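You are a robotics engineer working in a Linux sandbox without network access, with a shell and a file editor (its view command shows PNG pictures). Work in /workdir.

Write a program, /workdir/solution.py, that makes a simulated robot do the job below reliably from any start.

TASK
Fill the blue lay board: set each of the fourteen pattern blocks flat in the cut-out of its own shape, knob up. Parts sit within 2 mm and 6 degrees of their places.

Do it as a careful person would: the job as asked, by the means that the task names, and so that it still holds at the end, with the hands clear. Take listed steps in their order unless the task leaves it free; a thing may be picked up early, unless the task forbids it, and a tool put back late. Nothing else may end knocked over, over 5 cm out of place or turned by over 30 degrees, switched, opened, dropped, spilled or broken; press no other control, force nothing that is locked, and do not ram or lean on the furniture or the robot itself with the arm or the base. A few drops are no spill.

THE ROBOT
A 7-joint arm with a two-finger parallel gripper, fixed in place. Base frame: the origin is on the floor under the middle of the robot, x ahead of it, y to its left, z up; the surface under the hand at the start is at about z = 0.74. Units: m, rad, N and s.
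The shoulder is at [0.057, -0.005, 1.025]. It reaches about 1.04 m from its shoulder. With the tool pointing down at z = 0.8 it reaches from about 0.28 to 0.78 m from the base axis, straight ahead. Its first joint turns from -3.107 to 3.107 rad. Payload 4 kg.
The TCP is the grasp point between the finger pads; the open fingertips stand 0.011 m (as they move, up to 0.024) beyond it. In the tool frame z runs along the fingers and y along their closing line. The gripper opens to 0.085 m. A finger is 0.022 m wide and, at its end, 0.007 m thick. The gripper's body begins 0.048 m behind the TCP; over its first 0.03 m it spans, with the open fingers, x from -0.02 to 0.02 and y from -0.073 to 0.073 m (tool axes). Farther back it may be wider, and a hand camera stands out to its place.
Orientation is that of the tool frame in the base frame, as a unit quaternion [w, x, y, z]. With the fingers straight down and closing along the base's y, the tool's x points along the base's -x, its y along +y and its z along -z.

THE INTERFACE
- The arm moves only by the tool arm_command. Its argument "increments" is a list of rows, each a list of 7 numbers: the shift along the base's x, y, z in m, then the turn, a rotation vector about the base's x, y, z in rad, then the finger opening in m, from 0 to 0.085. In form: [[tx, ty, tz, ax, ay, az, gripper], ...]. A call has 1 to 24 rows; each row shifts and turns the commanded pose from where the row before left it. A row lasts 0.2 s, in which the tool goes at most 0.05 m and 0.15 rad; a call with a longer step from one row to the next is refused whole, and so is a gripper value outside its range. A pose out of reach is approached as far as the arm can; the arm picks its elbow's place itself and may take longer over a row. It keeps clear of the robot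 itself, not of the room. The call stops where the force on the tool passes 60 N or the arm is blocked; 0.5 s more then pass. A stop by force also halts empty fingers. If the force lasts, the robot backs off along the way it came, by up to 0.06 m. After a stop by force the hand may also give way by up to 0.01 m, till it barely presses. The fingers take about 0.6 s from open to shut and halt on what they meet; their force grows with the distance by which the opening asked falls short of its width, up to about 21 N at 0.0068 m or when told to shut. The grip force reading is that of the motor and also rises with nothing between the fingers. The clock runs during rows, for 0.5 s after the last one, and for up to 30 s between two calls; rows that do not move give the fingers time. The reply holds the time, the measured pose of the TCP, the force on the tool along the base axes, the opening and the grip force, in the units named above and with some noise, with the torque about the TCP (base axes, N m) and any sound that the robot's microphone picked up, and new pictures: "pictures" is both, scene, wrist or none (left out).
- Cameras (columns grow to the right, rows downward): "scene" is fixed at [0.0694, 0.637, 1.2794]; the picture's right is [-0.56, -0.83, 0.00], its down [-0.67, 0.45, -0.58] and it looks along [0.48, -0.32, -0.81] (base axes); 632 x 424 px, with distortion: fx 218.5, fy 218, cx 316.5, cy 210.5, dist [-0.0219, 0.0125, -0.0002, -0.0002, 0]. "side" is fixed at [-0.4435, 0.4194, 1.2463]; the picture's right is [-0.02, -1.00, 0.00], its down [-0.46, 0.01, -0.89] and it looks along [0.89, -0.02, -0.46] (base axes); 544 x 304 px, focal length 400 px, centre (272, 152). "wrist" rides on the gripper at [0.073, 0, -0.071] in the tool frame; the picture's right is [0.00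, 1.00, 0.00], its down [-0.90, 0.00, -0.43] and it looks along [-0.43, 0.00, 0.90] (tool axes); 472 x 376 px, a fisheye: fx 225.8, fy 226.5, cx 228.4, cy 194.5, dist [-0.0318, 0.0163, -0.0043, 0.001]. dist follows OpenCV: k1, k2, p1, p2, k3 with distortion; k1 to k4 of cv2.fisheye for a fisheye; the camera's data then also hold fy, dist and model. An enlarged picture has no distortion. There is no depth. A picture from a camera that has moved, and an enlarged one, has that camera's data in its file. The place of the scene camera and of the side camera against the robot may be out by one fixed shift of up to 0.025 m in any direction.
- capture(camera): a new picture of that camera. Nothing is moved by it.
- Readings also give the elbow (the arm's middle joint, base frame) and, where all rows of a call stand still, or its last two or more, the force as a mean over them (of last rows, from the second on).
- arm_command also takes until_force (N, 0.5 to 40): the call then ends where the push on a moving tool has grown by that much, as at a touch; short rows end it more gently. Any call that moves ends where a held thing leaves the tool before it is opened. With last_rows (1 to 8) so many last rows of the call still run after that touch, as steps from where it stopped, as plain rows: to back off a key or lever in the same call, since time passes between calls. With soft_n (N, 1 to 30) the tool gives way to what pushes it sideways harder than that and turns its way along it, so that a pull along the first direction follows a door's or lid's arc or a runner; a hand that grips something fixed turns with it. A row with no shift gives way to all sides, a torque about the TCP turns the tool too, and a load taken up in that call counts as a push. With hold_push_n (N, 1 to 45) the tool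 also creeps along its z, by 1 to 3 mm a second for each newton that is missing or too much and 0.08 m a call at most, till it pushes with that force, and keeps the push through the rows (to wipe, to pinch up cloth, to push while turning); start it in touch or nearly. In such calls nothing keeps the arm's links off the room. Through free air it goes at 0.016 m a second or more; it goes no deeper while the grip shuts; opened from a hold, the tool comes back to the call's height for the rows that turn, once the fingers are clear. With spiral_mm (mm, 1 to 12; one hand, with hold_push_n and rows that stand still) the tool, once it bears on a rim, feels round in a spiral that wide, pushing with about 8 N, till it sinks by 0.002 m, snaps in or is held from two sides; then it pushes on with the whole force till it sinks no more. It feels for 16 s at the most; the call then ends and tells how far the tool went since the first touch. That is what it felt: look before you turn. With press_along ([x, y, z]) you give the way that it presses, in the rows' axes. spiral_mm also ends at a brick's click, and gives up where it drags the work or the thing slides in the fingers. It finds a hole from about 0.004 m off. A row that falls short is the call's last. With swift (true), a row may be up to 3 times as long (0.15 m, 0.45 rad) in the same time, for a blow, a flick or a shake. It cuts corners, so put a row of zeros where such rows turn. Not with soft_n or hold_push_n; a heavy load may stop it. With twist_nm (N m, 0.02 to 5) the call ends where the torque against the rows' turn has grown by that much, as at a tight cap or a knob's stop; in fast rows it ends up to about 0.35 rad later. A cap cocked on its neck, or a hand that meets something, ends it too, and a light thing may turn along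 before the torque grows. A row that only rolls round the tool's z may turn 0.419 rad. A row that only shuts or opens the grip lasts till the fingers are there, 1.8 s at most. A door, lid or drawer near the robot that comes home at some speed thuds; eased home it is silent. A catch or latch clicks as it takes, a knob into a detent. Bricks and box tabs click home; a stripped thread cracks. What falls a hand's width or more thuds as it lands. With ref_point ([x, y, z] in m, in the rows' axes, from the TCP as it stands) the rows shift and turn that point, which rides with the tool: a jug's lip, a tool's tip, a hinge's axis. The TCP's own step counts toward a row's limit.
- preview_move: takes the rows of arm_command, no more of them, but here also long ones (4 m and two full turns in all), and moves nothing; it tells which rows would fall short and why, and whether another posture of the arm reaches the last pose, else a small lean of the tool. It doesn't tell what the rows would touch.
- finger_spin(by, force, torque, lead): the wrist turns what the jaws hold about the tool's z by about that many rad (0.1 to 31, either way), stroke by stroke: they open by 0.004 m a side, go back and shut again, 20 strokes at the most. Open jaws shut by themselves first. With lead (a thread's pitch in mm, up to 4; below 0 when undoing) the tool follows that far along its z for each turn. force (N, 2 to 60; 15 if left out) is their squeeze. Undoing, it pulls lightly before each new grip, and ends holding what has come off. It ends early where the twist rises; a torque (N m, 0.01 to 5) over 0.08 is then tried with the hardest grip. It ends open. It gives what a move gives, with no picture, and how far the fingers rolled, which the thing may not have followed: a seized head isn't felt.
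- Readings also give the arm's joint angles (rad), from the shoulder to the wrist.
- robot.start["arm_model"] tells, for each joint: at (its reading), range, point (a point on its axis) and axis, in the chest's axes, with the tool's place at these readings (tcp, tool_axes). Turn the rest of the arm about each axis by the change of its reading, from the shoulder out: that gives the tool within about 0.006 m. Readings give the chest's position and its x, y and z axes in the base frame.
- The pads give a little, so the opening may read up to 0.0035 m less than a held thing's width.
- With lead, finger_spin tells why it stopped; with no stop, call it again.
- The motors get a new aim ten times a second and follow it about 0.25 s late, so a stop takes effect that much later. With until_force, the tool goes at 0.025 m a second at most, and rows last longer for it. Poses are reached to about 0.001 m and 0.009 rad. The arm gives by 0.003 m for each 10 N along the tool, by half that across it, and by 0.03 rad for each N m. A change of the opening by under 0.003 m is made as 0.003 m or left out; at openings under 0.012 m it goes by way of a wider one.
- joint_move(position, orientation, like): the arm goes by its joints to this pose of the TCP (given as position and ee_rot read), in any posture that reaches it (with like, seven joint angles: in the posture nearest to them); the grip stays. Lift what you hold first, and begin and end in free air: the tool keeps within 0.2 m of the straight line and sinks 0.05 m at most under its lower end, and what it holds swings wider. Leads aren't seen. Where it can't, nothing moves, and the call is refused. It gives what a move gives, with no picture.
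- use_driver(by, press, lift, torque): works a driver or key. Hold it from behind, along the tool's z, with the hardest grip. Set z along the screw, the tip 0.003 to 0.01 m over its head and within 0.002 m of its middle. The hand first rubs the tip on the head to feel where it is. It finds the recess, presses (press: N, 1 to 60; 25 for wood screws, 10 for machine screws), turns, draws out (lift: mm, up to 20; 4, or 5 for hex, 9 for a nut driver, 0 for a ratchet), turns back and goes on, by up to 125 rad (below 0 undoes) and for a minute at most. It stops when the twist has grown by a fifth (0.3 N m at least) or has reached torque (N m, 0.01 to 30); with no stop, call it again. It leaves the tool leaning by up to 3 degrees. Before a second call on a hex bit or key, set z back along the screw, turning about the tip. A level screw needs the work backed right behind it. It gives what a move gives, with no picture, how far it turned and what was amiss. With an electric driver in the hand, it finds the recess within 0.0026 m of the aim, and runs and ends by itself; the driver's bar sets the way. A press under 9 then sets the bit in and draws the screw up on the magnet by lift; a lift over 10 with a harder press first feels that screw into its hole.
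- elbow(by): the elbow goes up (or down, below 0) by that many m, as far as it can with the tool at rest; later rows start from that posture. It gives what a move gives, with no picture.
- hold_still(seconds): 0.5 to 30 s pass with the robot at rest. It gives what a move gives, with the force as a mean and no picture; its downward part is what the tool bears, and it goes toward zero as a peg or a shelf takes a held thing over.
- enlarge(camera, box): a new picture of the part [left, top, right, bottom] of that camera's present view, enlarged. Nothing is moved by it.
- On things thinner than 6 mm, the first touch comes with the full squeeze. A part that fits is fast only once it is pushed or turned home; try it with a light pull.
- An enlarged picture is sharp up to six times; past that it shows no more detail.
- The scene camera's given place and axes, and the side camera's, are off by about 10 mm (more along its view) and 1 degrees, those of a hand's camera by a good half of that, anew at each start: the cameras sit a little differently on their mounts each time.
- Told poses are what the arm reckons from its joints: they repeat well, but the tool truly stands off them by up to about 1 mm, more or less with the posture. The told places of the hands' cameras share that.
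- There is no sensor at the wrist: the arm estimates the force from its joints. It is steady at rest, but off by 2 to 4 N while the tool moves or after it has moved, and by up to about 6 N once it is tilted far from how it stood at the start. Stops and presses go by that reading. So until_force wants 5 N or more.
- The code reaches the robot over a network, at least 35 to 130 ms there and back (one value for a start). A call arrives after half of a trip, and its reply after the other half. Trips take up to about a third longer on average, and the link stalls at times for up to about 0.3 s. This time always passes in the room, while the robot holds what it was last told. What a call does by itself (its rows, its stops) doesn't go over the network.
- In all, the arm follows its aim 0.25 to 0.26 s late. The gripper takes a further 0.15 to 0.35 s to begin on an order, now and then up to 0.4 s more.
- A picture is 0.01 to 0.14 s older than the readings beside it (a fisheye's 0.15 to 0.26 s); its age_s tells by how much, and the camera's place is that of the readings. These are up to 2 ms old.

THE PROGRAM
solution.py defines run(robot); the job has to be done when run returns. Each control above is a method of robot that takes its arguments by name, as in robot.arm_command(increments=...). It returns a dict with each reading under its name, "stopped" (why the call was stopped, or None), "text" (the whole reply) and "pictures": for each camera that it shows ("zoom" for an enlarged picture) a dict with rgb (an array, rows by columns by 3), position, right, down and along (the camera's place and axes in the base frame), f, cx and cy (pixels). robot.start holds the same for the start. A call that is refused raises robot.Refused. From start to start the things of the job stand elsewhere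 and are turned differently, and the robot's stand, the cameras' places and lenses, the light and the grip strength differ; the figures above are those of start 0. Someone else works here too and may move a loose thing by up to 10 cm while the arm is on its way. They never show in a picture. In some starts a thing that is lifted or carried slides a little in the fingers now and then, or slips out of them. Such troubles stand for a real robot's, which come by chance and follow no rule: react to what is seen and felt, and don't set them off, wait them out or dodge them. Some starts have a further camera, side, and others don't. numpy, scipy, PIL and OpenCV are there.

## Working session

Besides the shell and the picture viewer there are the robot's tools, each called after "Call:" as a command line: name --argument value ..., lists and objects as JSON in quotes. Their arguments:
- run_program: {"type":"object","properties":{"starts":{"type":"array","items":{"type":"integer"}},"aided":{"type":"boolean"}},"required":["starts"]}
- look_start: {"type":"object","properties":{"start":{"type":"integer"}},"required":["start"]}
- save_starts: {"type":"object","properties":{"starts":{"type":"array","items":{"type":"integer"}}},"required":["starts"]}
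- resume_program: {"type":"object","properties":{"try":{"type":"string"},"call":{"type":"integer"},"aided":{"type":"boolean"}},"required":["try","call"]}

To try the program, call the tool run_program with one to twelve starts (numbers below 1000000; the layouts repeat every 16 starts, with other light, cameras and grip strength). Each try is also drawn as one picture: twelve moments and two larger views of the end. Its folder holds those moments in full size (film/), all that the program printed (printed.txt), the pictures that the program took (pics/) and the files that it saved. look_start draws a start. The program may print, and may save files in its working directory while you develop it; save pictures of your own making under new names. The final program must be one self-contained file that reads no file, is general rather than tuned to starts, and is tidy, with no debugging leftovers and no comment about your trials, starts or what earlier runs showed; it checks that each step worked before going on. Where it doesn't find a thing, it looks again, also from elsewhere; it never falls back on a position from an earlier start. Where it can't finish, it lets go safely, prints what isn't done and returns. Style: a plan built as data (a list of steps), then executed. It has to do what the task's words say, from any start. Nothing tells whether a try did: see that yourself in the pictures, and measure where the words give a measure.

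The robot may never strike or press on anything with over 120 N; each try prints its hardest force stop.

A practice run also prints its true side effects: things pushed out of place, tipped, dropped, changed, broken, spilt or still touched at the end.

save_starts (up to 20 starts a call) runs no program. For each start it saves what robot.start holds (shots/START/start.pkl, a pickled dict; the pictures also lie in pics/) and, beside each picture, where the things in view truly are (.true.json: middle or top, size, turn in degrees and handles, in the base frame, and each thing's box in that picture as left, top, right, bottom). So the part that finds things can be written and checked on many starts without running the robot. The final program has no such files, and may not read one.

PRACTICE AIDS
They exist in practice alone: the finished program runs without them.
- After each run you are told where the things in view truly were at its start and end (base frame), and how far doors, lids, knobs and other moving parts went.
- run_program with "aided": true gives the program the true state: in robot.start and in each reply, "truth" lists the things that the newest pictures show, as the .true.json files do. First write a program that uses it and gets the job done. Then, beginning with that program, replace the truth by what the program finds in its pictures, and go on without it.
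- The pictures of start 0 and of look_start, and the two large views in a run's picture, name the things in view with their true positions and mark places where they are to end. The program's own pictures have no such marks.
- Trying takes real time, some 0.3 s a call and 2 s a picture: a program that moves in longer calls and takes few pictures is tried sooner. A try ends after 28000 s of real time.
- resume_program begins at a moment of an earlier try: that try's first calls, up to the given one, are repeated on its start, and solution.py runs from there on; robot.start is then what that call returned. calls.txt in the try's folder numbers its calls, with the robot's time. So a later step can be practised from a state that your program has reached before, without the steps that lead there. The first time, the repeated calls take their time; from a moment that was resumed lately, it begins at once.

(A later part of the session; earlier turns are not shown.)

```bash
cd /workdir && ls && wc -l src/*.py && cat build.sh && cat src/a_head.py src/b_*.py
```

```text
M.pkl
an.py
build.sh
cal1.pkl
cal12.pkl
cal6.pkl
dbg.py
dbg_drop.py
dbg_top.py
drop.py
exp1.py
final.py
final_solution.py
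hue.py
ins.py
lg.py
mont.py
pics
push.py
rd.py
rec.py
runs
scan.py
sheet.py
shots
sol.py
sol_old.py
solution.py
src
src_v1
start0
sv.py
sv2.py
t1.py
t10.py
t11.py
t12.py
t13.py
t14.py
t15.py
t16.py
t17.py
t2.py
t3.py
t4.py
t5.py
t6.py
t7.py
t8.py
t9.py
topple.py
tp.py
tp2.py
v
vis0.py
   33 src/a_head.py
   99 src/b_geom.py
  215 src/c_view.py
  110 src/d_board.py
  191 src/e_block.py
  259 src/f_arm.py
  578 src/g_job.py
   67 src/h_plan.py
 1552 total
#!/bin/bash
cd /workdir; cat src/[a-z]_*.py > sol.py; cp sol.py solution.py; [ -n "$1" ] && cat $1 >> solution.py; python3 -m pyflakes solution.py 2>/dev/null; python3 -c "import ast;ast.parse(open('solution.py').read())"
"""Fill the lay board with its fourteen pattern blocks.

The board is read from several sides, which gives the outline of each cut-out
and the true mount of the hand camera.  Each loose block is then matched to an
outline, taken by its knob, lined up over its cut-out with block and board in
one picture, lowered in and checked.  Units: m, rad, N.
"""
from dataclasses import dataclass
from itertools import islice
from typing import Callable

import cv2
import numpy as np
from scipy import fft, ndimage
from scipy.optimize import least_squares
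from scipy.spatial import cKDTree
from scipy.spatial.transform import Rotation

# The bench and the parts.
BLOCK_COUNT = 14
BENCH_Z = 0.740
BENCH_HALF = np.array([0.60, 0.225])    # along and across; a wall runs behind it
BOARD_HALF = np.array([0.166, 0.119])   # the board lies in the middle of the bench
BOARD_Z = BENCH_Z + 0.018
RECESS = 0.004                          # depth of a cut-out
THICKNESS = 0.006                       # of a block, without its knob
PLAY = 0.0008                           # between a block and the rim of its cut-out
SEAM = 0.0028                           # from that rim to the line printed on the block
KNOB_RADIUS = 0.0065
KNOB_HEIGHT = 0.020
LYING_Z = BENCH_Z + THICKNESS           # top face of a block on the bench
SEATED_Z = BOARD_Z - RECESS + THICKNESS  # and of one in its cut-out


# ---------------------------------------------------------------- geometry

def turn(vector):
    return Rotation.from_rotvec(vector).as_matrix()


def frame(position=(0, 0, 0), rotation=np.eye(3)):
    pose = np.eye(4)
    pose[:3, :3], pose[:3, 3] = rotation, position
    return pose


def nudge(step):
    """The pose for a shift and a rotation vector, six numbers."""
    return frame(step[:3], turn(step[3:]))


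def flat(xy, z, yaw=0.0):
    return frame((xy[0], xy[1], z), turn((0, 0, yaw)))


def raised(pose, height):
    return frame((0, 0, height)) @ pose


def carry(pose, points):
    """Points given in a frame, in the frame's parent; 2-d points lie at z = 0."""
    points = np.asarray(points, float)
    return points @ pose[:3, :points.shape[-1]].T + pose[:3, 3]


def at_height(xy, z):
    xy = np.asarray(xy, float)
    return np.concatenate([xy, np.full(xy.shape[:-1] + (1,), z)], axis=-1)


def heading(pose):
    return np.arctan2(pose[1, 0], pose[0, 0])


def tilt(pose):
    return np.arccos(min(abs(pose[2, 2]), 1.0))


def wrap(angle):
    return (angle + np.pi) % (2 * np.pi) - np.pi


def ring(radius, count=16):
    angles = np.arange(count) * 2 * np.pi / count
    return radius * np.c_[np.cos(angles), np.sin(angles)]


def rectangle(half):
    return np.array([(1, 1), (1, -1), (-1, -1), (-1, 1)]) * half


def area_and_middle(points):
    """Signed area and centroid of a polygon."""
    here = points[:, :2]
    there = np.roll(here, -1, axis=0)
    cross = here[:, 0] * there[:, 1] - there[:, 0] * here[:, 1]
    return cross.sum() / 2, cross @ (here + there) / (3 * cross.sum())


class Outline:
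    """A closed curve: evenly spaced points with their outward normals."""

    def __init__(self, points, spacing=0.0005):
        points = points[:, :2] if area_and_middle(points)[0] > 0 else points[::-1, :2]
        loop = np.vstack([points, points[:1]])
        run = np.r_[0, np.cumsum(np.linalg.norm(np.diff(loop, axis=0), axis=1))]
        marks = np.linspace(0, run[-1], int(run[-1] / spacing), endpoint=False)
        self.points = np.c_[np.interp(marks, run, loop[:, 0]), np.interp(marks, run, loop[:, 1])]
        along = ndimage.gaussian_filter1d(self.points, 1.6, axis=0, order=1, mode="wrap")
        self.normals = np.c_[along[:, 1], -along[:, 0]] / np.linalg.norm(along, axis=1)[:, None]
        self.area, self.middle = area_and_middle(self.points)

    def inset(self, depth):
        """Points and normals of the curve that much further in, corners left out."""
        points = self.points - depth * self.normals
        bend = np.sum(np.roll(self.normals, 2, axis=0) * np.roll(self.normals, -2, axis=0), axis=1)
        keep = (bend > np.cos(0.3)) & (cKDTree(self.points).query(points)[0] > depth - 0.0001)
        return points[keep], self.normals[keep]


def by_cost(options):
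    """The things of (cost, thing) pairs, cheapest first."""
    return [thing for _, thing in sorted(options, key=lambda option: option[0])]


def spread_out(places, gap, kept=()):
    """The places `kept`, and of the others those that lie more than `gap` from all before."""
    kept = list(kept)
    for place in places:
        if all(np.linalg.norm(place - other) > gap for other in kept):
            kept.append(place)
    return kept
```

```bash
cd /workdir && cat src/c_*.py src/d_*.py
```

```text
# ---------------------------------------------------------------- pictures

def tint_of_grey(rgb):
    """A camera's colour cast, from what is nearly grey in its picture."""
    pixels = rgb[::4, ::4].reshape(-1, 3).astype(np.float32)
    top, low = pixels.max(axis=1), pixels.min(axis=1)
    pixels = pixels[(top > 45) & (top < 250) & (low > 0.76 * top)]
    if len(pixels) < 500:
        return np.ones(3, np.float32)
    return np.median(pixels / pixels.mean(axis=1, keepdims=True), axis=0)


class View:
    """A picture, freed of its colour cast, with its camera; `mount` corrects the told pose."""

    def __init__(self, picture, mount=np.eye(4), tint=None):
        axes = np.c_[picture["right"], picture["down"], picture["along"]]
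        self.told = frame(picture["position"], Rotation.from_matrix(axes).as_matrix())
        self.pose = self.told @ mount
        self.tint = tint_of_grey(picture["rgb"]) if tint is None else tint
        self.rgb = picture["rgb"] / self.tint
        self.size = np.array(self.rgb.shape[1::-1])
        self.focal = np.array([picture["f"], picture.get("fy", picture["f"])])
        self.centre = np.array([picture["cx"], picture["cy"]]) - 0.5
        self.model, self.dist = picture.get("model"), picture.get("dist")
        self.covered = np.zeros(self.rgb.shape[:2], np.uint8)   # pixels to be ignored

    def project(self, points, pose=None):
        """Pixels of points in the base frame."""
        pose = self.pose if pose is None else pose
        rays = (points - pose[:3, 3]) @ pose[:3, :3]
        side, depth = rays[..., :2], rays[..., 2:]
        if self.model == "fisheye":
            radius = np.maximum(np.linalg.norm(side, axis=-1, keepdims=True), 1e-9)
            angle = np.arctan2(radius, depth)
            plane = side / radius * angle * np.polyval(np.r_[self.dist[::-1], 1], angle ** 2)
        else:
            plane = side / np.maximum(depth, 1e-3)
            if self.model == "radial":
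                square = np.sum(plane ** 2, axis=-1, keepdims=True)
                plane = plane * (1 + self.dist[0] * square + self.dist[1] * square ** 2)
        return plane * self.focal + self.centre

    def on_level(self, pixels, z):
        """Where the rays of pixels of an undistorted picture meet the height z."""
        rays = at_height((pixels - self.centre) / self.focal, 1.0) @ self.pose[:3, :3].T
        return self.pose[:3, 3] + rays * (z - self.pose[2, 3]) / rays[:, 2:]

    def shows(self, pixels, border=2):
        return np.all((pixels > border) & (pixels < self.size - 1 - border), axis=-1)

    def mask(self, polygons):
        """The pixels that polygons, given in the base frame, cover."""
        mask = np.zeros_like(self.covered)
        for polygon in polygons:
            cv2.fillPoly(mask, [np.round(np.clip(self.project(polygon), -1e4, 1e4)).astype(np.int32)], 1)
        return mask

    def sees(self, points, hidden=0):
        """Which points lie in the picture, outside what is covered and a further mask."""
        pixels = self.project(points)
        free = self.shows(pixels, 6)
        columns, rows = np.round(pixels[free]).astype(int).T
        free[free] = cv2.dilate(self.covered | hidden, np.ones((7, 7)))[rows, columns] == 0
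        return free

    def sample(self, image, points):
        """An image of this view at a 2-d array of points; zero outside it."""
        pixels = np.clip(self.project(points), -1e4, 1e4).astype(np.float32)
        return cv2.remap(image, pixels[..., 0], pixels[..., 1], cv2.INTER_LINEAR)

    def colours(self, points):
        return self.sample(self.rgb, points)


class Patch:
    """A square of a plane, as a grid of points."""

    def __init__(self, pose, cells, pitch):
        self.pose, self.cells, self.pitch = pose, cells, pitch
        ticks = (np.arange(cells) - cells // 2) * pitch
        self.points = carry(pose, np.stack(np.meshgrid(ticks, ticks), axis=-1))

    def local(self, cell):
        return (np.asarray(cell, float) - self.cells // 2) * self.pitch

    def draw(self, polygon):
        """How much of each cell a polygon, given in the plane's frame, covers."""
        mask = np.zeros((self.cells, self.cells), np.uint8)
        corners = np.round((polygon / self.pitch + self.cells // 2) * 16).astype(np.int32)
        return cv2.fillPoly(mask, [corners], 255, cv2.LINE_8, 4) / np.float32(255)


def channels(rgb):
    return rgb[..., 0], rgb[..., 1], rgb[..., 2], rgb.sum(axis=-1) + 20


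def is_blue(rgb):
    red, _, blue, total = channels(rgb)
    return blue - red > 0.08 * total


def is_red(rgb):
    red, green, blue, total = channels(rgb)
    return (red - green > 0.18 * total) & (green - blue < 0.08 * total)


def is_pale_wood(rgb):
    red, green, blue, total = channels(rgb)
    hue = np.interp(green, (215, 250), (0.05, 0.025))   # colours fade towards white
    return (green - blue > hue * total) & (green - blue > 1.15 * (red - green)) & (total > 110)


def is_dark_wood(rgb):
    red, green, blue, total = channels(rgb)
    return (red - green > 0.06 * total) & (red - green > 1.1 * (green - blue)) & ~is_red(rgb)


def is_tan_wood(rgb):
    """The colour of a block's sides and underside, between those of its top and its knob."""
    red, green, blue, total = channels(rgb)
    return (red - blue > 0.1 * total) & (np.abs((red - green) - 0.455 * (red - blue)) < 0.065 * (red - blue))


def summit(scores, allowed=None):
    """For each row, the place of its highest score, to a fraction of a step."""
    ranked = scores if allowed is None else np.where(allowed, scores, -np.inf)
    best = np.clip(ranked.argmax(axis=1), 1, scores.shape[1] - 2)
    rows = np.arange(len(scores))
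    before, here, after = (scores[rows, best + k] for k in (-1, 0, 1))
    bend = np.minimum(before - 2 * here + after, -1e-9)
    return best, best + np.clip(0.5 * (before - after) / bend, -1, 1)


def profiles(view, points, normals, up, reach, margin):
    """Colours across a curve, in steps of a third of a pixel.

    They span `reach` (m) and `margin` pixels more to each side.  Also returns
    the length of a step at each point and the number of the middle step.
    """
    here = view.project(points)
    across = view.project(points + 1e-4 * normals) - here
    sideways = np.cross(normals, up)
    along = view.project(points + 1e-4 * sideways) - here
    density = 1e4 * np.abs(across[:, 0] * along[:, 1] - across[:, 1] * along[:, 0]) \
        / np.linalg.norm(along, axis=1)
    step = 1 / (3 * np.maximum(density, 300))
    half = int(reach / np.median(step)) + 3 * margin
    lines = points[:, None] + normals[:, None] * np.outer(step, np.arange(-half, half + 1))[..., None]
    colours = sum(view.colours(lines + (k * step)[:, None, None] * sideways[:, None]) for k in (-3, 0, 3))
    return colours / 3, step, half


def find_rim(view, points, normals, up, reach):
    """How far along its normal each point lies from the edge of the board's blue."""
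    colours, step, half = profiles(view, points, normals, up, reach, 5)
    slope = ndimage.gaussian_filter1d(colours[..., 2] - colours[..., 0], 2.2, axis=1, order=1)
    red, _, blue, total = channels(colours)
    allowed = np.roll(is_blue(colours), -9, axis=1) & np.roll(red - blue > 0.05 * total, 9, axis=1)
    allowed[:, :9] = allowed[:, -9:] = False
    best, place = summit(slope, allowed)
    rows = np.arange(len(points))
    found = allowed[rows, best] & (slope[rows, best] > 1.5) & (np.abs(place - best) < 0.9)
    return (place - half) * step, found


def find_seam(view, points, normals, up, reach):
    """How far along its normal each point lies from a thin dark line on pale wood."""
    colours, step, half = profiles(view, points, normals, up, reach, 4)
    light = ndimage.gaussian_filter1d(colours.sum(axis=-1), 1.5, axis=1) + 20
    wood = is_pale_wood(colours)
    inner, outer = np.roll(light, 8, axis=1), np.roll(light, -8, axis=1)
    low, high = np.minimum(inner, outer), np.maximum(inner, outer)
    allowed = np.roll(wood, 8, axis=1) & np.roll(wood, -8, axis=1) & (light < 0.975 * low) & (low > 0.8 * high)
    allowed[:, :8] = allowed[:, -8:] = False
    best, place = summit((inner + outer) / (2 * light), allowed)
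    found = allowed[np.arange(len(points)), best] & (np.abs(place - best) < 0.9)
    return (place - half) * step, found


def fit_curves(view, pose, curves, slack, reaches):
    """Move `pose` until curves, given in its frame, lie on what the picture shows.

    Each curve is (points, normals, finder).  `slack` is how far the pose may be
    off: three shifts and three turns in its frame.  Returns the pose and which
    points were seen where it puts them.
    """
    points, normals = (np.vstack([curve[part] for curve in curves]) for part in (0, 1))
    step, seen = np.zeros(6), np.zeros(len(points), bool)
    for reach in reaches:
        guess = pose @ nudge(step)
        up = guess[:3, 2]
        offset, found = np.hstack([finder(view, carry(guess, part), ways @ guess[:3, :2].T, up, reach)
                                   for part, ways, finder in curves])
        found = found > 0
        if found.sum() < 20:
            return guess, np.zeros(len(points), bool)
        places, ways = carry(guess, points[found]), normals[found] @ guess[:3, :2].T
        wanted = view.project(places + offset[found, None] * ways)
        along = view.project(places + 1e-4 * np.cross(up, ways)) - view.project(places)
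        across = np.c_[along[:, 1], -along[:, 0]] / np.linalg.norm(along, axis=1)[:, None]
        scale = max(0.3, 0.3 * reach * view.focal[0] / np.linalg.norm(guess[:3, 3] - view.pose[:3, 3]))

        def misses(step):
            return np.sum((view.project(carry(pose @ nudge(step), points[found])) - wanted) * across, axis=1)

        def costs(step):    # neighbouring points err alike, so each counts for little
            miss = misses(step)
            return np.r_[0.3 * np.sign(miss) * np.sqrt(np.log1p((miss / scale) ** 2)), step / slack]

        step = least_squares(costs, step, x_scale=1e-3, method="lm", max_nfev=150).x
        seen = found.copy()
        seen[found] = np.abs(misses(step)) < 0.9
    return pose @ nudge(step), seen

# ---------------------------------------------------------------- the board

def spot_board(view):
    """The board's frame (y away from the robot), roughly, or None."""
    patch = Patch(flat((0.4, 0.0), BOARD_Z), 600, 0.003)
    colours = view.colours(patch.points)
    red, blue = is_red(colours), is_blue(colours)
    mask = cv2.morphologyEx((red | blue).astype(np.uint8), cv2.MORPH_CLOSE, np.ones((5, 5)))
    mask = ndimage.binary_fill_holes(mask).astype(np.uint8)
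    count, labels = cv2.connectedComponents(cv2.morphologyEx(mask, cv2.MORPH_OPEN, np.ones((5, 5))))
    for label in range(1, count):
        region = labels == label
        if (red | is_pale_wood(colours))[region].mean() < 0.25 or blue[region].mean() < 0.03:
            continue
        middle, sides, angle = cv2.minAreaRect(patch.points[region][:, :2].astype(np.float32))
        if np.all(np.abs(np.sort(sides)[::-1] / (2 * BOARD_HALF) - 1) < 0.25):
            yaw = np.radians(angle) + (np.pi / 2 if sides[0] < sides[1] else 0)
            away = np.dot(middle, (-np.sin(yaw), np.cos(yaw))) > 0
            return flat(middle, BOARD_Z, yaw if away else yaw + np.pi)
    return None


def trace_rim(view, outline, reach):
    """An outline on the board's top, moved onto the rim that the picture shows."""
    points, normals = at_height(outline.points, BOARD_Z), at_height(outline.normals, 0)
    offset, found = find_rim(view, points, normals, (0, 0, 1), reach)
    if found.mean() < 0.8:
        return None
    return Outline((outline.points + offset[:, None] * outline.normals)[found])


def find_cutouts(view):
    """Outlines of the empty cut-outs that an undistorted picture shows whole."""
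    colours = cv2.GaussianBlur(view.rgb, (0, 0), 0.7)
    blue, red = colours[..., 2] > colours[..., 0], is_red(colours)
    count, labels = cv2.connectedComponents((~blue).astype(np.uint8), connectivity=4)
    outlines = []
    for label in np.flatnonzero(np.bincount(labels.ravel())[1:] > 100) + 1:
        region = labels == label
        edge = max(cv2.findContours(region.astype(np.uint8), cv2.RETR_EXTERNAL,
                                    cv2.CHAIN_APPROX_NONE)[0], key=len)[:, 0].astype(float)
        if red[region].mean() > 0.4 and view.shows(edge, 4).all():
            edge = ndimage.gaussian_filter1d(edge, 1.2, axis=0, mode="wrap")
            outlines.append(trace_rim(view, Outline(view.on_level(edge, BOARD_Z)), 0.0005))
    return [outline for outline in outlines if outline and 4e-4 < outline.area < 0.01]


def pair_up(points, reference):
    """For each point, the number of its counterpart in a shifted copy of the set."""
    tree = cKDTree(reference)
    shifts = (reference[None] - points[:, None]).reshape(-1, 2)
    shift = min(shifts, key=lambda s: np.minimum(tree.query(points + s)[0], 0.015).sum())
    return tree.query(points + shift)[1]


def calibrate(views):
    """The camera's mount error from views of the whole board from several sides.

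    Each view's pose is corrected too, as the arm stands a little off its
    readings.  Returns the mount and the remaining error in pixels.
    """
    count, give = len(views), np.array([0.0007] * 3 + [0.0015] * 3)
    unknown = None
    for _ in range(2):
        middles = [np.array([outline.middle for outline in find_cutouts(view)]) for view in views]
        if unknown is None:
            reference = max(middles, key=len)
            unknown = np.r_[np.zeros(6 + 6 * count), reference.ravel()]
        numbers = [pair_up(points, reference) for points in middles]
        pixels = [view.project(at_height(points, BOARD_Z)) for view, points in zip(views, middles)]

        def costs(unknown):
            mount, sways = unknown[:6], unknown[6:6 + 6 * count].reshape(count, 6)
            places = at_height(unknown[6 + 6 * count:].reshape(-1, 2), BOARD_Z)
            misses = [view.project(places[number], view.told @ nudge(mount + sway)) - seen
                      for view, sway, number, seen in zip(views, sways, numbers, pixels)]
            return np.r_[np.vstack(misses).ravel() / 0.08, (sways / give).ravel(), mount / 0.015]

        unknown = least_squares(costs, unknown, x_scale=1e-3, loss="soft_l1", f_scale=3).x
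        for view, sway in zip(views, unknown[6:6 + 6 * count].reshape(count, 6)):
            view.pose = view.told @ nudge(unknown[:6] + sway)
    error = 0.08 * np.sqrt(np.mean(costs(unknown)[:-6 - 6 * count] ** 2))
    return nudge(unknown[:6]), error



def tiles(outlines):
    """Groups of neighbouring outlines, each small enough for one sharp picture: (numbers, points)."""
    groups = []
    for number in np.argsort([-outline.area for outline in outlines]):
        points = (outlines[number].points + 0.006 * outlines[number].normals)[::6]
        sizes = [cv2.minEnclosingCircle(np.vstack([others, points]).astype(np.float32))[1] for _, others in groups]
        if sizes and min(sizes) < 0.085:
            numbers, others = groups.pop(np.argmin(sizes))
            groups.append((numbers + [number], np.vstack([others, points])))
        else:
            groups.append(([number], points))
    return [(numbers, at_height(points, BOARD_Z)) for numbers, points in groups]


def sharpen(outline, views):
    """An outline traced again in the sharpest picture that holds it whole."""
    points = at_height(outline.points, BOARD_Z)
    for view in sorted(views, key=lambda view: -view.focal[0]):
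        if view.shows(view.project(points), 7).all():
            for reach in (0.001, 0.0003):
                outline = trace_rim(view, outline, reach) or outline
            break
    return outline
```

```bash
cd /workdir && cat src/e_*.py
```

```text
# ---------------------------------------------------------------- the blocks

# How far a block may be off a guess: three shifts and three turns.
LYING = np.array([0.004, 0.004, 0.001, 0.003, 0.003, 0.1])
IN_HAND = np.array([0.003, 0.003, 0.002, 0.015, 0.015, 0.1])
ANYHOW = np.array([0.005, 0.005, 0.008, 0.15, 0.15, 0.1])


class Cutout:
    """A cut-out and the block that fits it; the block's frame lies on its top face."""

    def __init__(self, outline):
        self.rim, self.rim_normals = (part[::2] for part in outline.inset(0))
        shape = Outline(outline.points - outline.middle)
        self.seam, self.seam_normals = shape.inset(SEAM)
        self.edge = shape.inset(PLAY)[0]
        self.radius = np.linalg.norm(self.edge, axis=1).max()
        self.seat = flat(outline.middle, SEATED_Z)
        self.knob = None    # its foot, in the block's frame
        self.rest = None    # the block's pose once it is in
        self.failures = 0

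    def misfit(self, pose, seat):
        """How far the block's edge is from its place at most, seen from above."""
        return np.linalg.norm(carry(np.linalg.inv(seat) @ pose, self.edge)[:, :2] - self.edge, axis=1).max()

    def proud(self, pose, seat):
        """How far the block's edge stands above its place at most."""
        return carry(np.linalg.inv(seat) @ pose, self.edge)[:, 2].max()

    def knob_slices(self, pose, margin=0.0):
        """Circles that make up the knob of the block at a pose."""
        return [carry(pose, at_height(self.knob + ring(KNOB_RADIUS + margin), z))
                for z in np.linspace(0, KNOB_HEIGHT, 6)]

    def pattern(self, patch, yaw):
        """What the block, turned by yaw in the middle of a patch, looks like to `cues`."""
        inside = patch.draw(carry(flat((0, 0), 0, yaw), self.edge[::3])[:, :2])
        around = cv2.dilate(inside, np.ones((7, 7))) - inside
        border = inside - cv2.erode(inside, np.ones((7, 7)))
        line = np.zeros_like(inside)
        columns, rows = np.round(carry(flat((0, 0), 0, yaw), self.seam)[:, :2] / patch.pitch).astype(int).T
        line[rows + patch.cells // 2, columns + patch.cells // 2] = 1
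        return np.array([(inside / inside.sum() + border / border.sum() - around / around.sum()) / 4,
                         line / line.sum()])


@dataclass
class Block:
    """A block as seen: the cut-out of its shape, its pose and the share of its seam found."""
    cutout: Cutout
    pose: np.ndarray
    score: float

    @property
    def edge(self):
        return carry(self.pose, self.cutout.edge)


def cues(view):
    """Two images: pale wood (1, elsewhere -1, 0 if hidden), and nearness to a seam line."""
    smooth = cv2.GaussianBlur(view.rgb, (0, 0), 0.7)
    lineless = cv2.morphologyEx(smooth, cv2.MORPH_CLOSE, np.ones((5, 5)))
    wood = is_pale_wood(lineless)
    hidden = is_dark_wood(lineless) | (view.covered > 0)
    lines = np.clip((1 - smooth.sum(axis=-1) / (lineless.sum(axis=-1) + 1) - 0.03) / 0.05, 0, 1)
    lines *= cv2.erode((wood & ~hidden).astype(np.uint8), np.ones((3, 3)))
    lines = cv2.GaussianBlur(cv2.dilate(lines, np.ones((5, 5))), (0, 0), 2.0)
    return np.dstack([np.where(wood, 1, np.where(hidden, 0, -1)), lines]).astype(np.float32)


def rough_poses(view, planes, cutouts, yaws, span):
    """Likely poses of blocks of these shapes on these planes, best first: (cut-out, pose).

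    `span` limits how far from a plane's origin a block's middle may lie.
    """
    image = cues(view)
    patches = [Patch(plane, 160, 0.00125) for plane in planes]
    spectra = fft.rfft2([np.moveaxis(view.sample(image, patch.points), -1, 0) for patch in patches])
    grid = Patch(np.eye(4), 160, 0.00125)
    near = np.linalg.norm(grid.points, axis=-1) <= span
    matches = []
    for cutout in cutouts:
        for yaw in yaws:
            kernel = np.conj(fft.rfft2(fft.ifftshift(cutout.pattern(grid, yaw), axes=(1, 2))))
            scores = fft.irfft2((spectra * kernel).sum(axis=1))[:, near]
            for number in np.argsort(-scores.max(axis=1))[:3]:
                cell = scores[number].argmax()
                matches.append((scores[number, cell], cutout, planes[number] @ flat(grid.points[near][cell], 0, yaw)))
    taken = []
    for _, cutout, pose in sorted(matches, key=lambda match: -match[0]):
        edge = carry(pose, cutout.edge[::8])
        if all(other is not cutout or np.abs(edge - there).max() > 0.008 for other, there in taken):
            taken.append((cutout, edge))
            yield cutout, pose


def fit_block(view, cutout, pose, slack, reaches=(0.003, 0.002, 0.001, 0.0005)):
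    pose, seen = fit_curves(view, pose, [(cutout.seam, cutout.seam_normals, find_seam)], slack, reaches)
    hidden = 0
    if cutout.knob is not None:
        hidden = view.mask(cutout.knob_slices(pose))
    shown = view.sees(carry(pose, cutout.seam), hidden)
    return Block(cutout, pose, seen[shown].sum() / max(shown.sum(), 0.2 * len(seen)))


def match_block(view, planes, cutouts, slack, yaws=np.arange(72) * np.pi / 36, span=0.05):
    """The likeliest blocks near these planes, best first."""
    blocks = [fit_block(view, cutout, pose, slack, (0.003, 0.003, 0.002, 0.001, 0.0005))
              for cutout, pose in islice(rough_poses(view, planes, cutouts, yaws, span), 8)]
    return sorted(blocks, key=lambda block: -block.score)


def find_knob(view, block):
    """The foot of a block's knob in the block's frame, or None."""
    patch = Patch(block.pose, 400, 0.0004)
    dark = is_dark_wood(view.colours(patch.points)).astype(np.float32)
    room = cv2.erode(patch.draw(block.cutout.edge), np.ones((21, 21))) > 0
    eye = carry(np.linalg.inv(block.pose), view.pose[:3, 3])
    knob, small = np.zeros(2), Patch(block.pose, 241, patch.pitch)
    for _ in range(3):
        stretch = eye[2] / (eye[2] - KNOB_HEIGHT)
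        top = (knob + ring(KNOB_RADIUS) - eye[:2]) * stretch + eye[:2] - knob
        inside = small.draw(cv2.convexHull(np.vstack([ring(KNOB_RADIUS), top]).astype(np.float32))[:, 0])
        around = cv2.dilate(inside, np.ones((9, 9))) - inside
        scores = cv2.filter2D(dark, -1, inside / inside.sum() - 0.5 * around / around.sum())
        row, column = np.unravel_index(np.where(room, scores, -9).argmax(), scores.shape)
        knob = patch.local((column, row))
    return knob if scores[row, column] > 0.45 else None


def find_toppled(view, place, level):
    """Look for a block that lies on its side, which from above is a T.

    Returns the frame in which its knob leaves the plate along x, or None.
    """
    patch, small = Patch(flat(place, level), 180, 0.0007), Patch(np.eye(4), 61, 0.0007)
    colours = cv2.GaussianBlur(view.colours(patch.points), (0, 0), 0.7)
    knob, plate = is_dark_wood(colours), is_tan_wood(colours)
    parts = ((1.0, knob, rectangle((0.0045, 0.0055)) + (0.0055, 0)),
             (1.0, plate, rectangle((0.002, 0.016)) - (0.003, 0)),
             (-0.5, knob | plate, rectangle((0.004, 0.004)) + (0.005, 0.012)),
             (-0.5, knob | plate, rectangle((0.004, 0.004)) + (0.005, -0.012)))
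    matches = []
    for yaw in np.arange(72) * np.pi / 36:
        scores = 0
        for weight, image, area in parts:
            kernel = small.draw(carry(flat((0, 0), 0, yaw), area)[:, :2])
            scores += weight * cv2.filter2D(image.astype(np.float32), -1, kernel / kernel.sum())
        cell = np.unravel_index(scores.argmax(), scores.shape)
        matches.append((scores[cell], flat(patch.points[cell], level, yaw)))
    score, pose = max(matches, key=lambda match: match[0])
    trace("toppled?", round(float(score), 2), pose[:2, 3], heading(pose))
    return pose if score > 1.7 else None


def find_loose(view, bench, board, seated):
    """Signs of blocks on the bench, but for the seated ones, given as (cut-out, pose).

    Returns (distance from the camera, place) for those seen whole and for those seen in part.
    """
    patch = Patch(flat(view.pose[:2, 3], LYING_Z + 0.004), 400, 0.0015)
    colours = view.colours(patch.points)
    local = carry(np.linalg.inv(bench), patch.points)[..., :2]
    on_bench = np.all(np.abs(local) < BENCH_HALF + (-0.015, 0.005), axis=-1)
    shown = view.sample(1 - view.covered, patch.points) > 0
    corners = carry(board, rectangle(BOARD_HALF + 0.003))
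    sides = view.mask(np.array([a, b, at_height(b[:2], BENCH_Z), at_height(a[:2], BENCH_Z)])
                      for a, b in zip(corners, np.roll(corners, 1, axis=0)))
    sides &= 1 - view.mask([carry(board, rectangle(BOARD_HALF - 0.003))])
    sides = cv2.dilate(sides, np.ones((3, 3)))
    tops = view.mask(carry(pose, 1.15 * cutout.edge) for cutout, pose in seated)
    knobs = view.mask(circle for cutout, pose in seated for circle in cutout.knob_slices(pose, 0.004))
    signs = np.zeros(on_bench.shape, np.uint8)
    for test, known, width, longest in ((is_pale_wood, tops, 3, 0.3), (is_dark_wood, knobs, 6, 0.045)):
        found = test(colours) & on_bench & shown & (view.sample(known | sides, patch.points) == 0)
        found = ndimage.binary_opening(found, np.ones((width, width)))
        _, labels, boxes, _ = cv2.connectedComponentsWithStats(found.astype(np.uint8))
        likely = (boxes[:, 2:4].max(axis=1) * patch.pitch < longest) & (boxes[:, 4] * patch.pitch ** 2 > 1e-4)
        signs |= found & likely[labels]
    count, labels = cv2.connectedComponents(cv2.dilate(signs, np.ones((5, 5))))
    fringe = ~ndimage.binary_erosion(shown, iterations=2)
    whole, part = [], []
    for label in range(1, count):
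        place = patch.points[(labels == label) & (signs > 0)][:, :2].mean(axis=0)
        if abs(carry(np.linalg.inv(bench), at_height(place, BOARD_Z))[1]) < BENCH_HALF[1] - 0.008:
            sightings = part if fringe[labels == label].any() else whole
            sightings.append((np.linalg.norm(place - view.pose[:2, 3]), place))
    return whole, part
```

```bash
cd /workdir && cat src/f_*.py src/h_*.py
```

```text
# ---------------------------------------------------------------- the arm

class Trouble(Exception):
    """A step did not work out."""


DOWN = np.diag([-1.0, 1.0, -1.0])   # the tool pointing down, camera towards -x
FINGERTIP = 0.024                   # beyond the TCP, on a knob
FINGER_HALF_WIDTH = 0.011
WRIST = 0.310                       # behind the TCP
ARM_REACH = 0.712                   # from shoulder to wrist, elbow still a little bent
INNER_REACH = 0.285                 # of the wrist from the base's axis
WALL_GAP = 0.012
CLEAR_Z = SEATED_Z + KNOB_HEIGHT + 0.012    # fingertips and load stay above this on their way
FINGER = [(FINGERTIP, 0.007), (0.015, 0.007), (0.013, 0.012),   # z and thickness there
          (-0.018, 0.014), (-0.026, 0.032), (-0.045, 0.045)]
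HAND = np.array([                   # balls that cover the hand: x, y, z and radius, tool frame
    [0, 0.016, 0.012, 0.015], [0, -0.016, 0.012, 0.015],
    [0, 0.030, -0.025, 0.018], [0, -0.030, -0.025, 0.018],
    [0, 0.054, -0.060, 0.020], [0, -0.054, -0.060, 0.020],
    [0, 0, -0.120, 0.043], [0, 0, -0.200, 0.046], [0, 0, -WRIST, 0.075],
    [-0.042, 0.008, -0.115, 0.022], [-0.042, -0.008, -0.115, 0.022],
    [0.060, 0.025, -0.150, 0.026], [0.060, -0.025, -0.150, 0.026],
    [0.087, 0, -0.092, 0.027]])


def finger_slices(opening):
    """Cross-sections of the two fingers, four corners each, in the tool frame."""
    return np.array([[at_height(rectangle((0.010, thickness / 2)) + (0, side * (opening + thickness) / 2), z)
                      for z, thickness in FINGER] for side in (1, -1)])


def tool_pose(position, yaw, lean=0.0):
    """The tool looking along `yaw`, its wrist leant forward about the closing line."""
    return frame(position, turn((0, 0, yaw)) @ turn((0, lean, 0)) @ DOWN)


def to_posture(pose):
    """Position, lean about the base's x and y, and yaw."""
    lean = np.cross((0, 0, -1), pose[:3, 2]) / np.sinc(tilt(pose) / np.pi)
    return np.r_[pose[:3, 3], lean[:2], heading(turn(-lean) @ pose[:3, :3] @ DOWN)]


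def to_pose(posture):
    return frame(posture[:3], turn((*posture[3:5], 0)) @ turn((0, 0, posture[5])) @ DOWN)


class Arm:
    """Motion that keeps off the wall, and the hand camera."""

    def __init__(self, robot):
        self.robot = robot
        self.note(robot.start)
        self.lens = View(robot.start["pictures"]["wrist"])
        self.bracket = np.linalg.inv(self.pose) @ self.lens.told
        self.mount, self.tint = np.eye(4), None
        self.shoulder = np.add(robot.start["chest position"], robot.start["arm_model"]["point"][1])
        self.opening = min(self.width, 0.085)
        self.bench = None
        self.load = np.zeros((0, 3))    # outline of the held block, tool frame

    def note(self, reply):
        w, x, y, z = reply["ee_rot"]
        self.pose = frame(reply["position"], Rotation.from_quat((x, y, z, w)).as_matrix())
        self.width, self.joints = reply["opening"], reply["joint angles"]
        return reply

    @property
    def roll(self):
        return self.joints[6]

    @property
    def twisted(self):
        """Whether shoulder, elbow or wrist stands flipped, so that the joints soon meet their stops."""
        return self.joints[1] < 0 or abs(self.joints[2]) > 2.0 or self.joints[5] < 0

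    def wall_excess(self, pose):
        """How much too close to the wall the hand or its load would be."""
        if self.bench is None:
            return -np.inf
        local = np.linalg.inv(self.bench) @ pose
        far = np.r_[carry(local, HAND[:, :3])[:, 1] + HAND[:, 3], carry(local, self.load)[:, 1]]
        return far.max() - (BENCH_HALF[1] - WALL_GAP)

    def reach_excess(self, pose):
        return np.linalg.norm(carry(pose, (0, 0, -WRIST)) - self.shoulder) - ARM_REACH

    def inner_excess(self, pose):
        return INNER_REACH - np.linalg.norm(carry(pose, (0, 0, -WRIST))[:2])

    def excess(self, pose):
        return max(self.wall_excess(pose), self.reach_excess(pose), self.inner_excess(pose))

    def allows(self, pose):
        lowest = (carry(pose, HAND[4:, :3])[:, 2] - HAND[4:, 3]).min()
        return self.excess(pose) <= 0 and lowest > CLEAR_Z - 0.005

    def aloft(self, pose):
        """The pose raised, where needed, until fingertips and load clear all knobs."""
        points = np.vstack([finger_slices(self.opening)[:, 0].reshape(-1, 3) + (0, 0, 0.006), self.load])
        return raised(pose, max(CLEAR_Z - carry(pose, points)[:, 2].min(), 0))

    def within_bounds(self, pose):
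        """The pose shifted sideways until it is in reach and clear of the wall."""
        pose = pose.copy()
        for _ in range(6):
            outward = (pose[:3, 3] - self.shoulder)[:2]
            way = max(self.inner_excess(pose) + 0.02, 0) - max(self.reach_excess(pose), 0)
            pose[:2, 3] += way * outward / np.linalg.norm(outward)
            if self.wall_excess(pose) > 0:
                pose[:2, 3] -= self.wall_excess(pose) * self.bench[:2, 1]
        return pose

    def swing(self, start, end):
        """How far the arm turns about its base between two positions."""
        (x0, y0), (x1, y1) = start[:2] - self.shoulder[:2], end[:2] - self.shoulder[:2]
        return wrap(np.arctan2(y1, x1) - np.arctan2(y0, x0))

    def roll_at(self, pose):
        """Roughly the last joint's angle at a pose."""
        here, there = to_posture(self.pose), to_posture(pose)
        return wrap(self.roll + there[5] - here[5] - self.swing(here, there))

    def routes(self, start, roll, poses):
        """Ways through the poses, as postures: the wrist may turn either way round."""
        if not poses:
            yield [start]
            return
        end = to_posture(poses[0])
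        short = wrap(end[5] - start[5])
        after = roll + short - self.swing(start, end)
        for lap in sorted((0, -2 * np.pi, 2 * np.pi), key=lambda lap: abs(after + lap) + 0.05 * abs(lap)):
            if abs(after + lap) < 4.0:
                posture = np.r_[end[:5], start[5] + short + lap]
                for rest in self.routes(posture, after + lap, poses[1:]):
                    yield [start] + rest

    def rows(self, start, end, shift=0.04, angle=0.12):
        """Rows from one posture to another, bowing away from the wall where needed."""
        postures = np.linspace(start, end, 121)
        excess = np.array([self.wall_excess(to_pose(posture)) for posture in postures])
        if excess.max() > 0:
            allowed = np.linspace(max(excess[0], 0), max(excess[-1], 0), len(postures))
            postures[:, :2] -= np.outer(np.maximum(excess - allowed, 0), self.bench[:2, 1])
        steps = np.diff(postures, axis=0)
        effort = np.r_[0, np.cumsum(np.maximum(np.linalg.norm(steps[:, :3], axis=1) / shift,
                                               np.linalg.norm(steps[:, 3:], axis=1) / angle) + 1e-6)]
        marks = np.linspace(0, effort[-1], int(np.ceil(effort[-1])) + 1)
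        poses = [to_pose(np.array([np.interp(mark, effort, part) for part in postures.T])) for mark in marks]
        return [[*(b[:3, 3] - a[:3, 3]).tolist(),
                 *Rotation.from_matrix(b[:3, :3] @ a[:3, :3].T).as_rotvec().tolist(), self.opening]
                for a, b in zip(poses, poses[1:])]

    def route(self, poses):
        """A way through the poses that the arm can go, or None."""
        for route in self.routes(to_posture(self.pose), self.roll, poses):
            rows = [row for a, b in zip(route, route[1:]) for row in self.rows(a, b, 0.3, 0.9)]
            try:
                if "would fall short" not in self.robot.preview_move(increments=rows):
                    return route
            except self.robot.Refused:
                continue
        return None

    def first_reachable(self, options):
        """The first of several series of poses that the arm can go through, or None."""
        return next((poses for poses in islice(options, 30) if self.route(poses)), None)

    def send(self, rows, **options):
        """Run rows; returns why they were stopped, if they were."""
        for first in range(0, len(rows), 24):
            reply = self.note(self.robot.arm_command(increments=rows[first:first + 24], **options))
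            if len(self.load) and self.width < KNOB_RADIUS:
                raise Trouble("a block slipped out of the fingers")
            if reply["stopped"]:
                return reply["stopped"]
        return None

    def rest(self, count=2):
        return [[0.0] * 6 + [self.opening]] * count

    def shift(self, pose, pace=0.04, **options):
        """A short straight move; returns why it was stopped, if it was."""
        start, end = to_posture(self.pose), to_posture(pose)
        end[5] = start[5] + wrap(end[5] - start[5])
        return self.send(self.rows(start, end, pace) + self.rest(), **options)

    def travel(self, pose):
        """A move through free air."""
        route = self.route([pose])
        if route is None:
            raise Trouble("the arm finds no way to its next pose")
        stopped = self.send(self.rows(*route) + self.rest())
        if stopped or np.linalg.norm(self.pose[:3, 3] - pose[:3, 3]) > 0.008:
            raise Trouble(f"the arm did not arrive ({stopped})")

    def rise(self):
        pose = self.aloft(self.pose)
        if pose[2, 3] > self.pose[2, 3] + 0.002 and self.shift(pose, pace=0.02):
            raise Trouble("the hand was stopped on its way up")

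    def untwist(self):
        """Draw a twisted arm in, well off bench and wall, and give it its plain posture there."""
        if not self.twisted:
            return
        bearing = self.swing(self.shoulder + (1, 0, 0), self.pose[:3, 3])
        home = self.shoulder + (0.38 * np.cos(bearing), 0.38 * np.sin(bearing), 0.03)
        self.rise()
        self.shift(tool_pose(home, to_posture(self.pose)[5]))
        if self.pose[2, 3] < home[2] - 0.1:
            raise Trouble("there is no room to change the arm's posture")
        roll = float(np.clip(self.roll, -2.0, 2.0))
        x, y, z, w = Rotation.from_matrix(tool_pose(home, bearing + roll - np.pi)[:3, :3]).as_quat().tolist()
        self.note(self.robot.joint_move(position=home.tolist(), orientation=[w, x, y, z],
                                        like=[float(bearing), 0.2, 0.0, 1.65, 0.0, 1.3, roll]))
        trace("untwist", self.joints)
        if self.twisted:
            raise Trouble("the arm did not take its plain posture")

    def grip(self, opening):
        self.opening = opening
        self.send(self.rest(4))

    def camera(self, pose):
        return pose @ self.bracket @ self.mount

    def view(self, picture):
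        view = View(picture, self.mount, self.tint)
        for finger in carry(self.pose, finger_slices(self.width)):
            for pair in zip(finger, finger[1:]):
                pixels = np.round(view.project(np.vstack(pair))).astype(np.int32)
                cv2.fillPoly(view.covered, [cv2.convexHull(pixels)], 1)
        return view

    def picture(self):
        return self.view(self.robot.capture(camera="wrist")["pictures"]["wrist"])

    def close_up(self, points):
        """An enlarged, undistorted picture that just holds the given points."""
        lens, camera = self.lens, self.camera(self.pose)
        rays = carry(np.linalg.inv(camera), points)
        rays = rays[:, :2] / np.maximum(rays[:, 2:], 0.02)
        wanted = np.array([rays.min(axis=0), rays.max(axis=0)])
        pixels = lens.project(points, camera)
        box = np.array([pixels.min(axis=0), pixels.max(axis=0)])
        matrix = np.array([[lens.focal[0], 0, lens.centre[0]], [0, lens.focal[1], lens.centre[1]], [0, 0, 1]])
        for _ in range(12):     # the picture is cut round the box's undistorted outline
            box = np.clip(box, [[0, 0], [20, 20]], [lens.size - 20, lens.size])
            box[1] = np.maximum(box[1], box[0] + 20)
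            grid = np.stack(np.meshgrid(*np.linspace(box[0], box[1], 5).T), axis=-1).reshape(1, -1, 2)
            got = cv2.fisheye.undistortPoints(grid, matrix, np.array(lens.dist))[0]
            asked = box.copy()
            box += 0.6 * lens.focal * (np.arctan(wanted) - np.arctan([got.min(axis=0), got.max(axis=0)]))
        asked = np.clip(asked + [[-3], [4]], 0, lens.size)
        reply = self.robot.enlarge(camera="wrist", box=asked.astype(int).ravel().tolist())
        return self.view(reply["pictures"]["zoom"])



# ---------------------------------------------------------------- the plan

MAX_PLANS = 120
MAX_SEARCHES = 4        # in a row that turn up nothing


@dataclass
class Step:
    action: Callable
    arguments: tuple = ()


def make_plan(job):
    """The steps that are left, as far as they can be told from what is known now."""
    may_search = job.searches < MAX_SEARCHES
    if not job.cutouts:
        opening = [Step(job.find_board), Step(job.arm.untwist), Step(job.read_board), Step(job.survey)]
        return opening if may_search else []
    if job.toppled is not None:
        return [Step(job.set_upright)]
    if job.wanted and job.spots:
        return [step for spot in job.spots[:len(job.wanted)] for step in (
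            Step(job.identify, (spot,)),
            Step(job.bring_near),
            Step(job.pick),
            Step(job.bring_over),
            Step(job.insert),
            Step(job.let_go),
            Step(job.check))]
    if job.wanted and may_search:
        return [Step(job.follow_board), Step(job.survey)]
    if not job.inspected and job.searches < MAX_SEARCHES + 2:
        return [Step(job.follow_board), Step(job.inspect)]
    return []


def execute(robot, plan):
    """Run the steps until one fails; returns whether all of them worked."""
    for step in plan:
        try:
            step.action(*step.arguments)
        except (Trouble, robot.Refused, ValueError, IndexError, cv2.error) as trouble:
            print(f"{step.action.__name__}: {trouble}")
            trace("TROUBLE", step.action.__name__, repr(trouble))
            return False
    return True


def run(robot):
    job = Job(robot)
    for _ in range(MAX_PLANS):
        plan = make_plan(job)
        if not plan:
            break
        if not execute(robot, plan):
            for remedy in (job.put_aside, job.put_down, job.start_over, job.arm.untwist):
                execute(robot, [Step(remedy)])
    execute(robot, [Step(job.park)])
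    if not job.cutouts:
        print("Not done: the board could not be read, and no block was moved.")
    elif job.missing:
        places = [np.round((job.moved @ cutout.seat)[:2, 3], 3).tolist() for cutout in job.missing]
        print(f"Not done: no block lies flat in the cut-outs at {places}.")
    else:
        print(f"All {BLOCK_COUNT} blocks lie in their cut-outs.")
```

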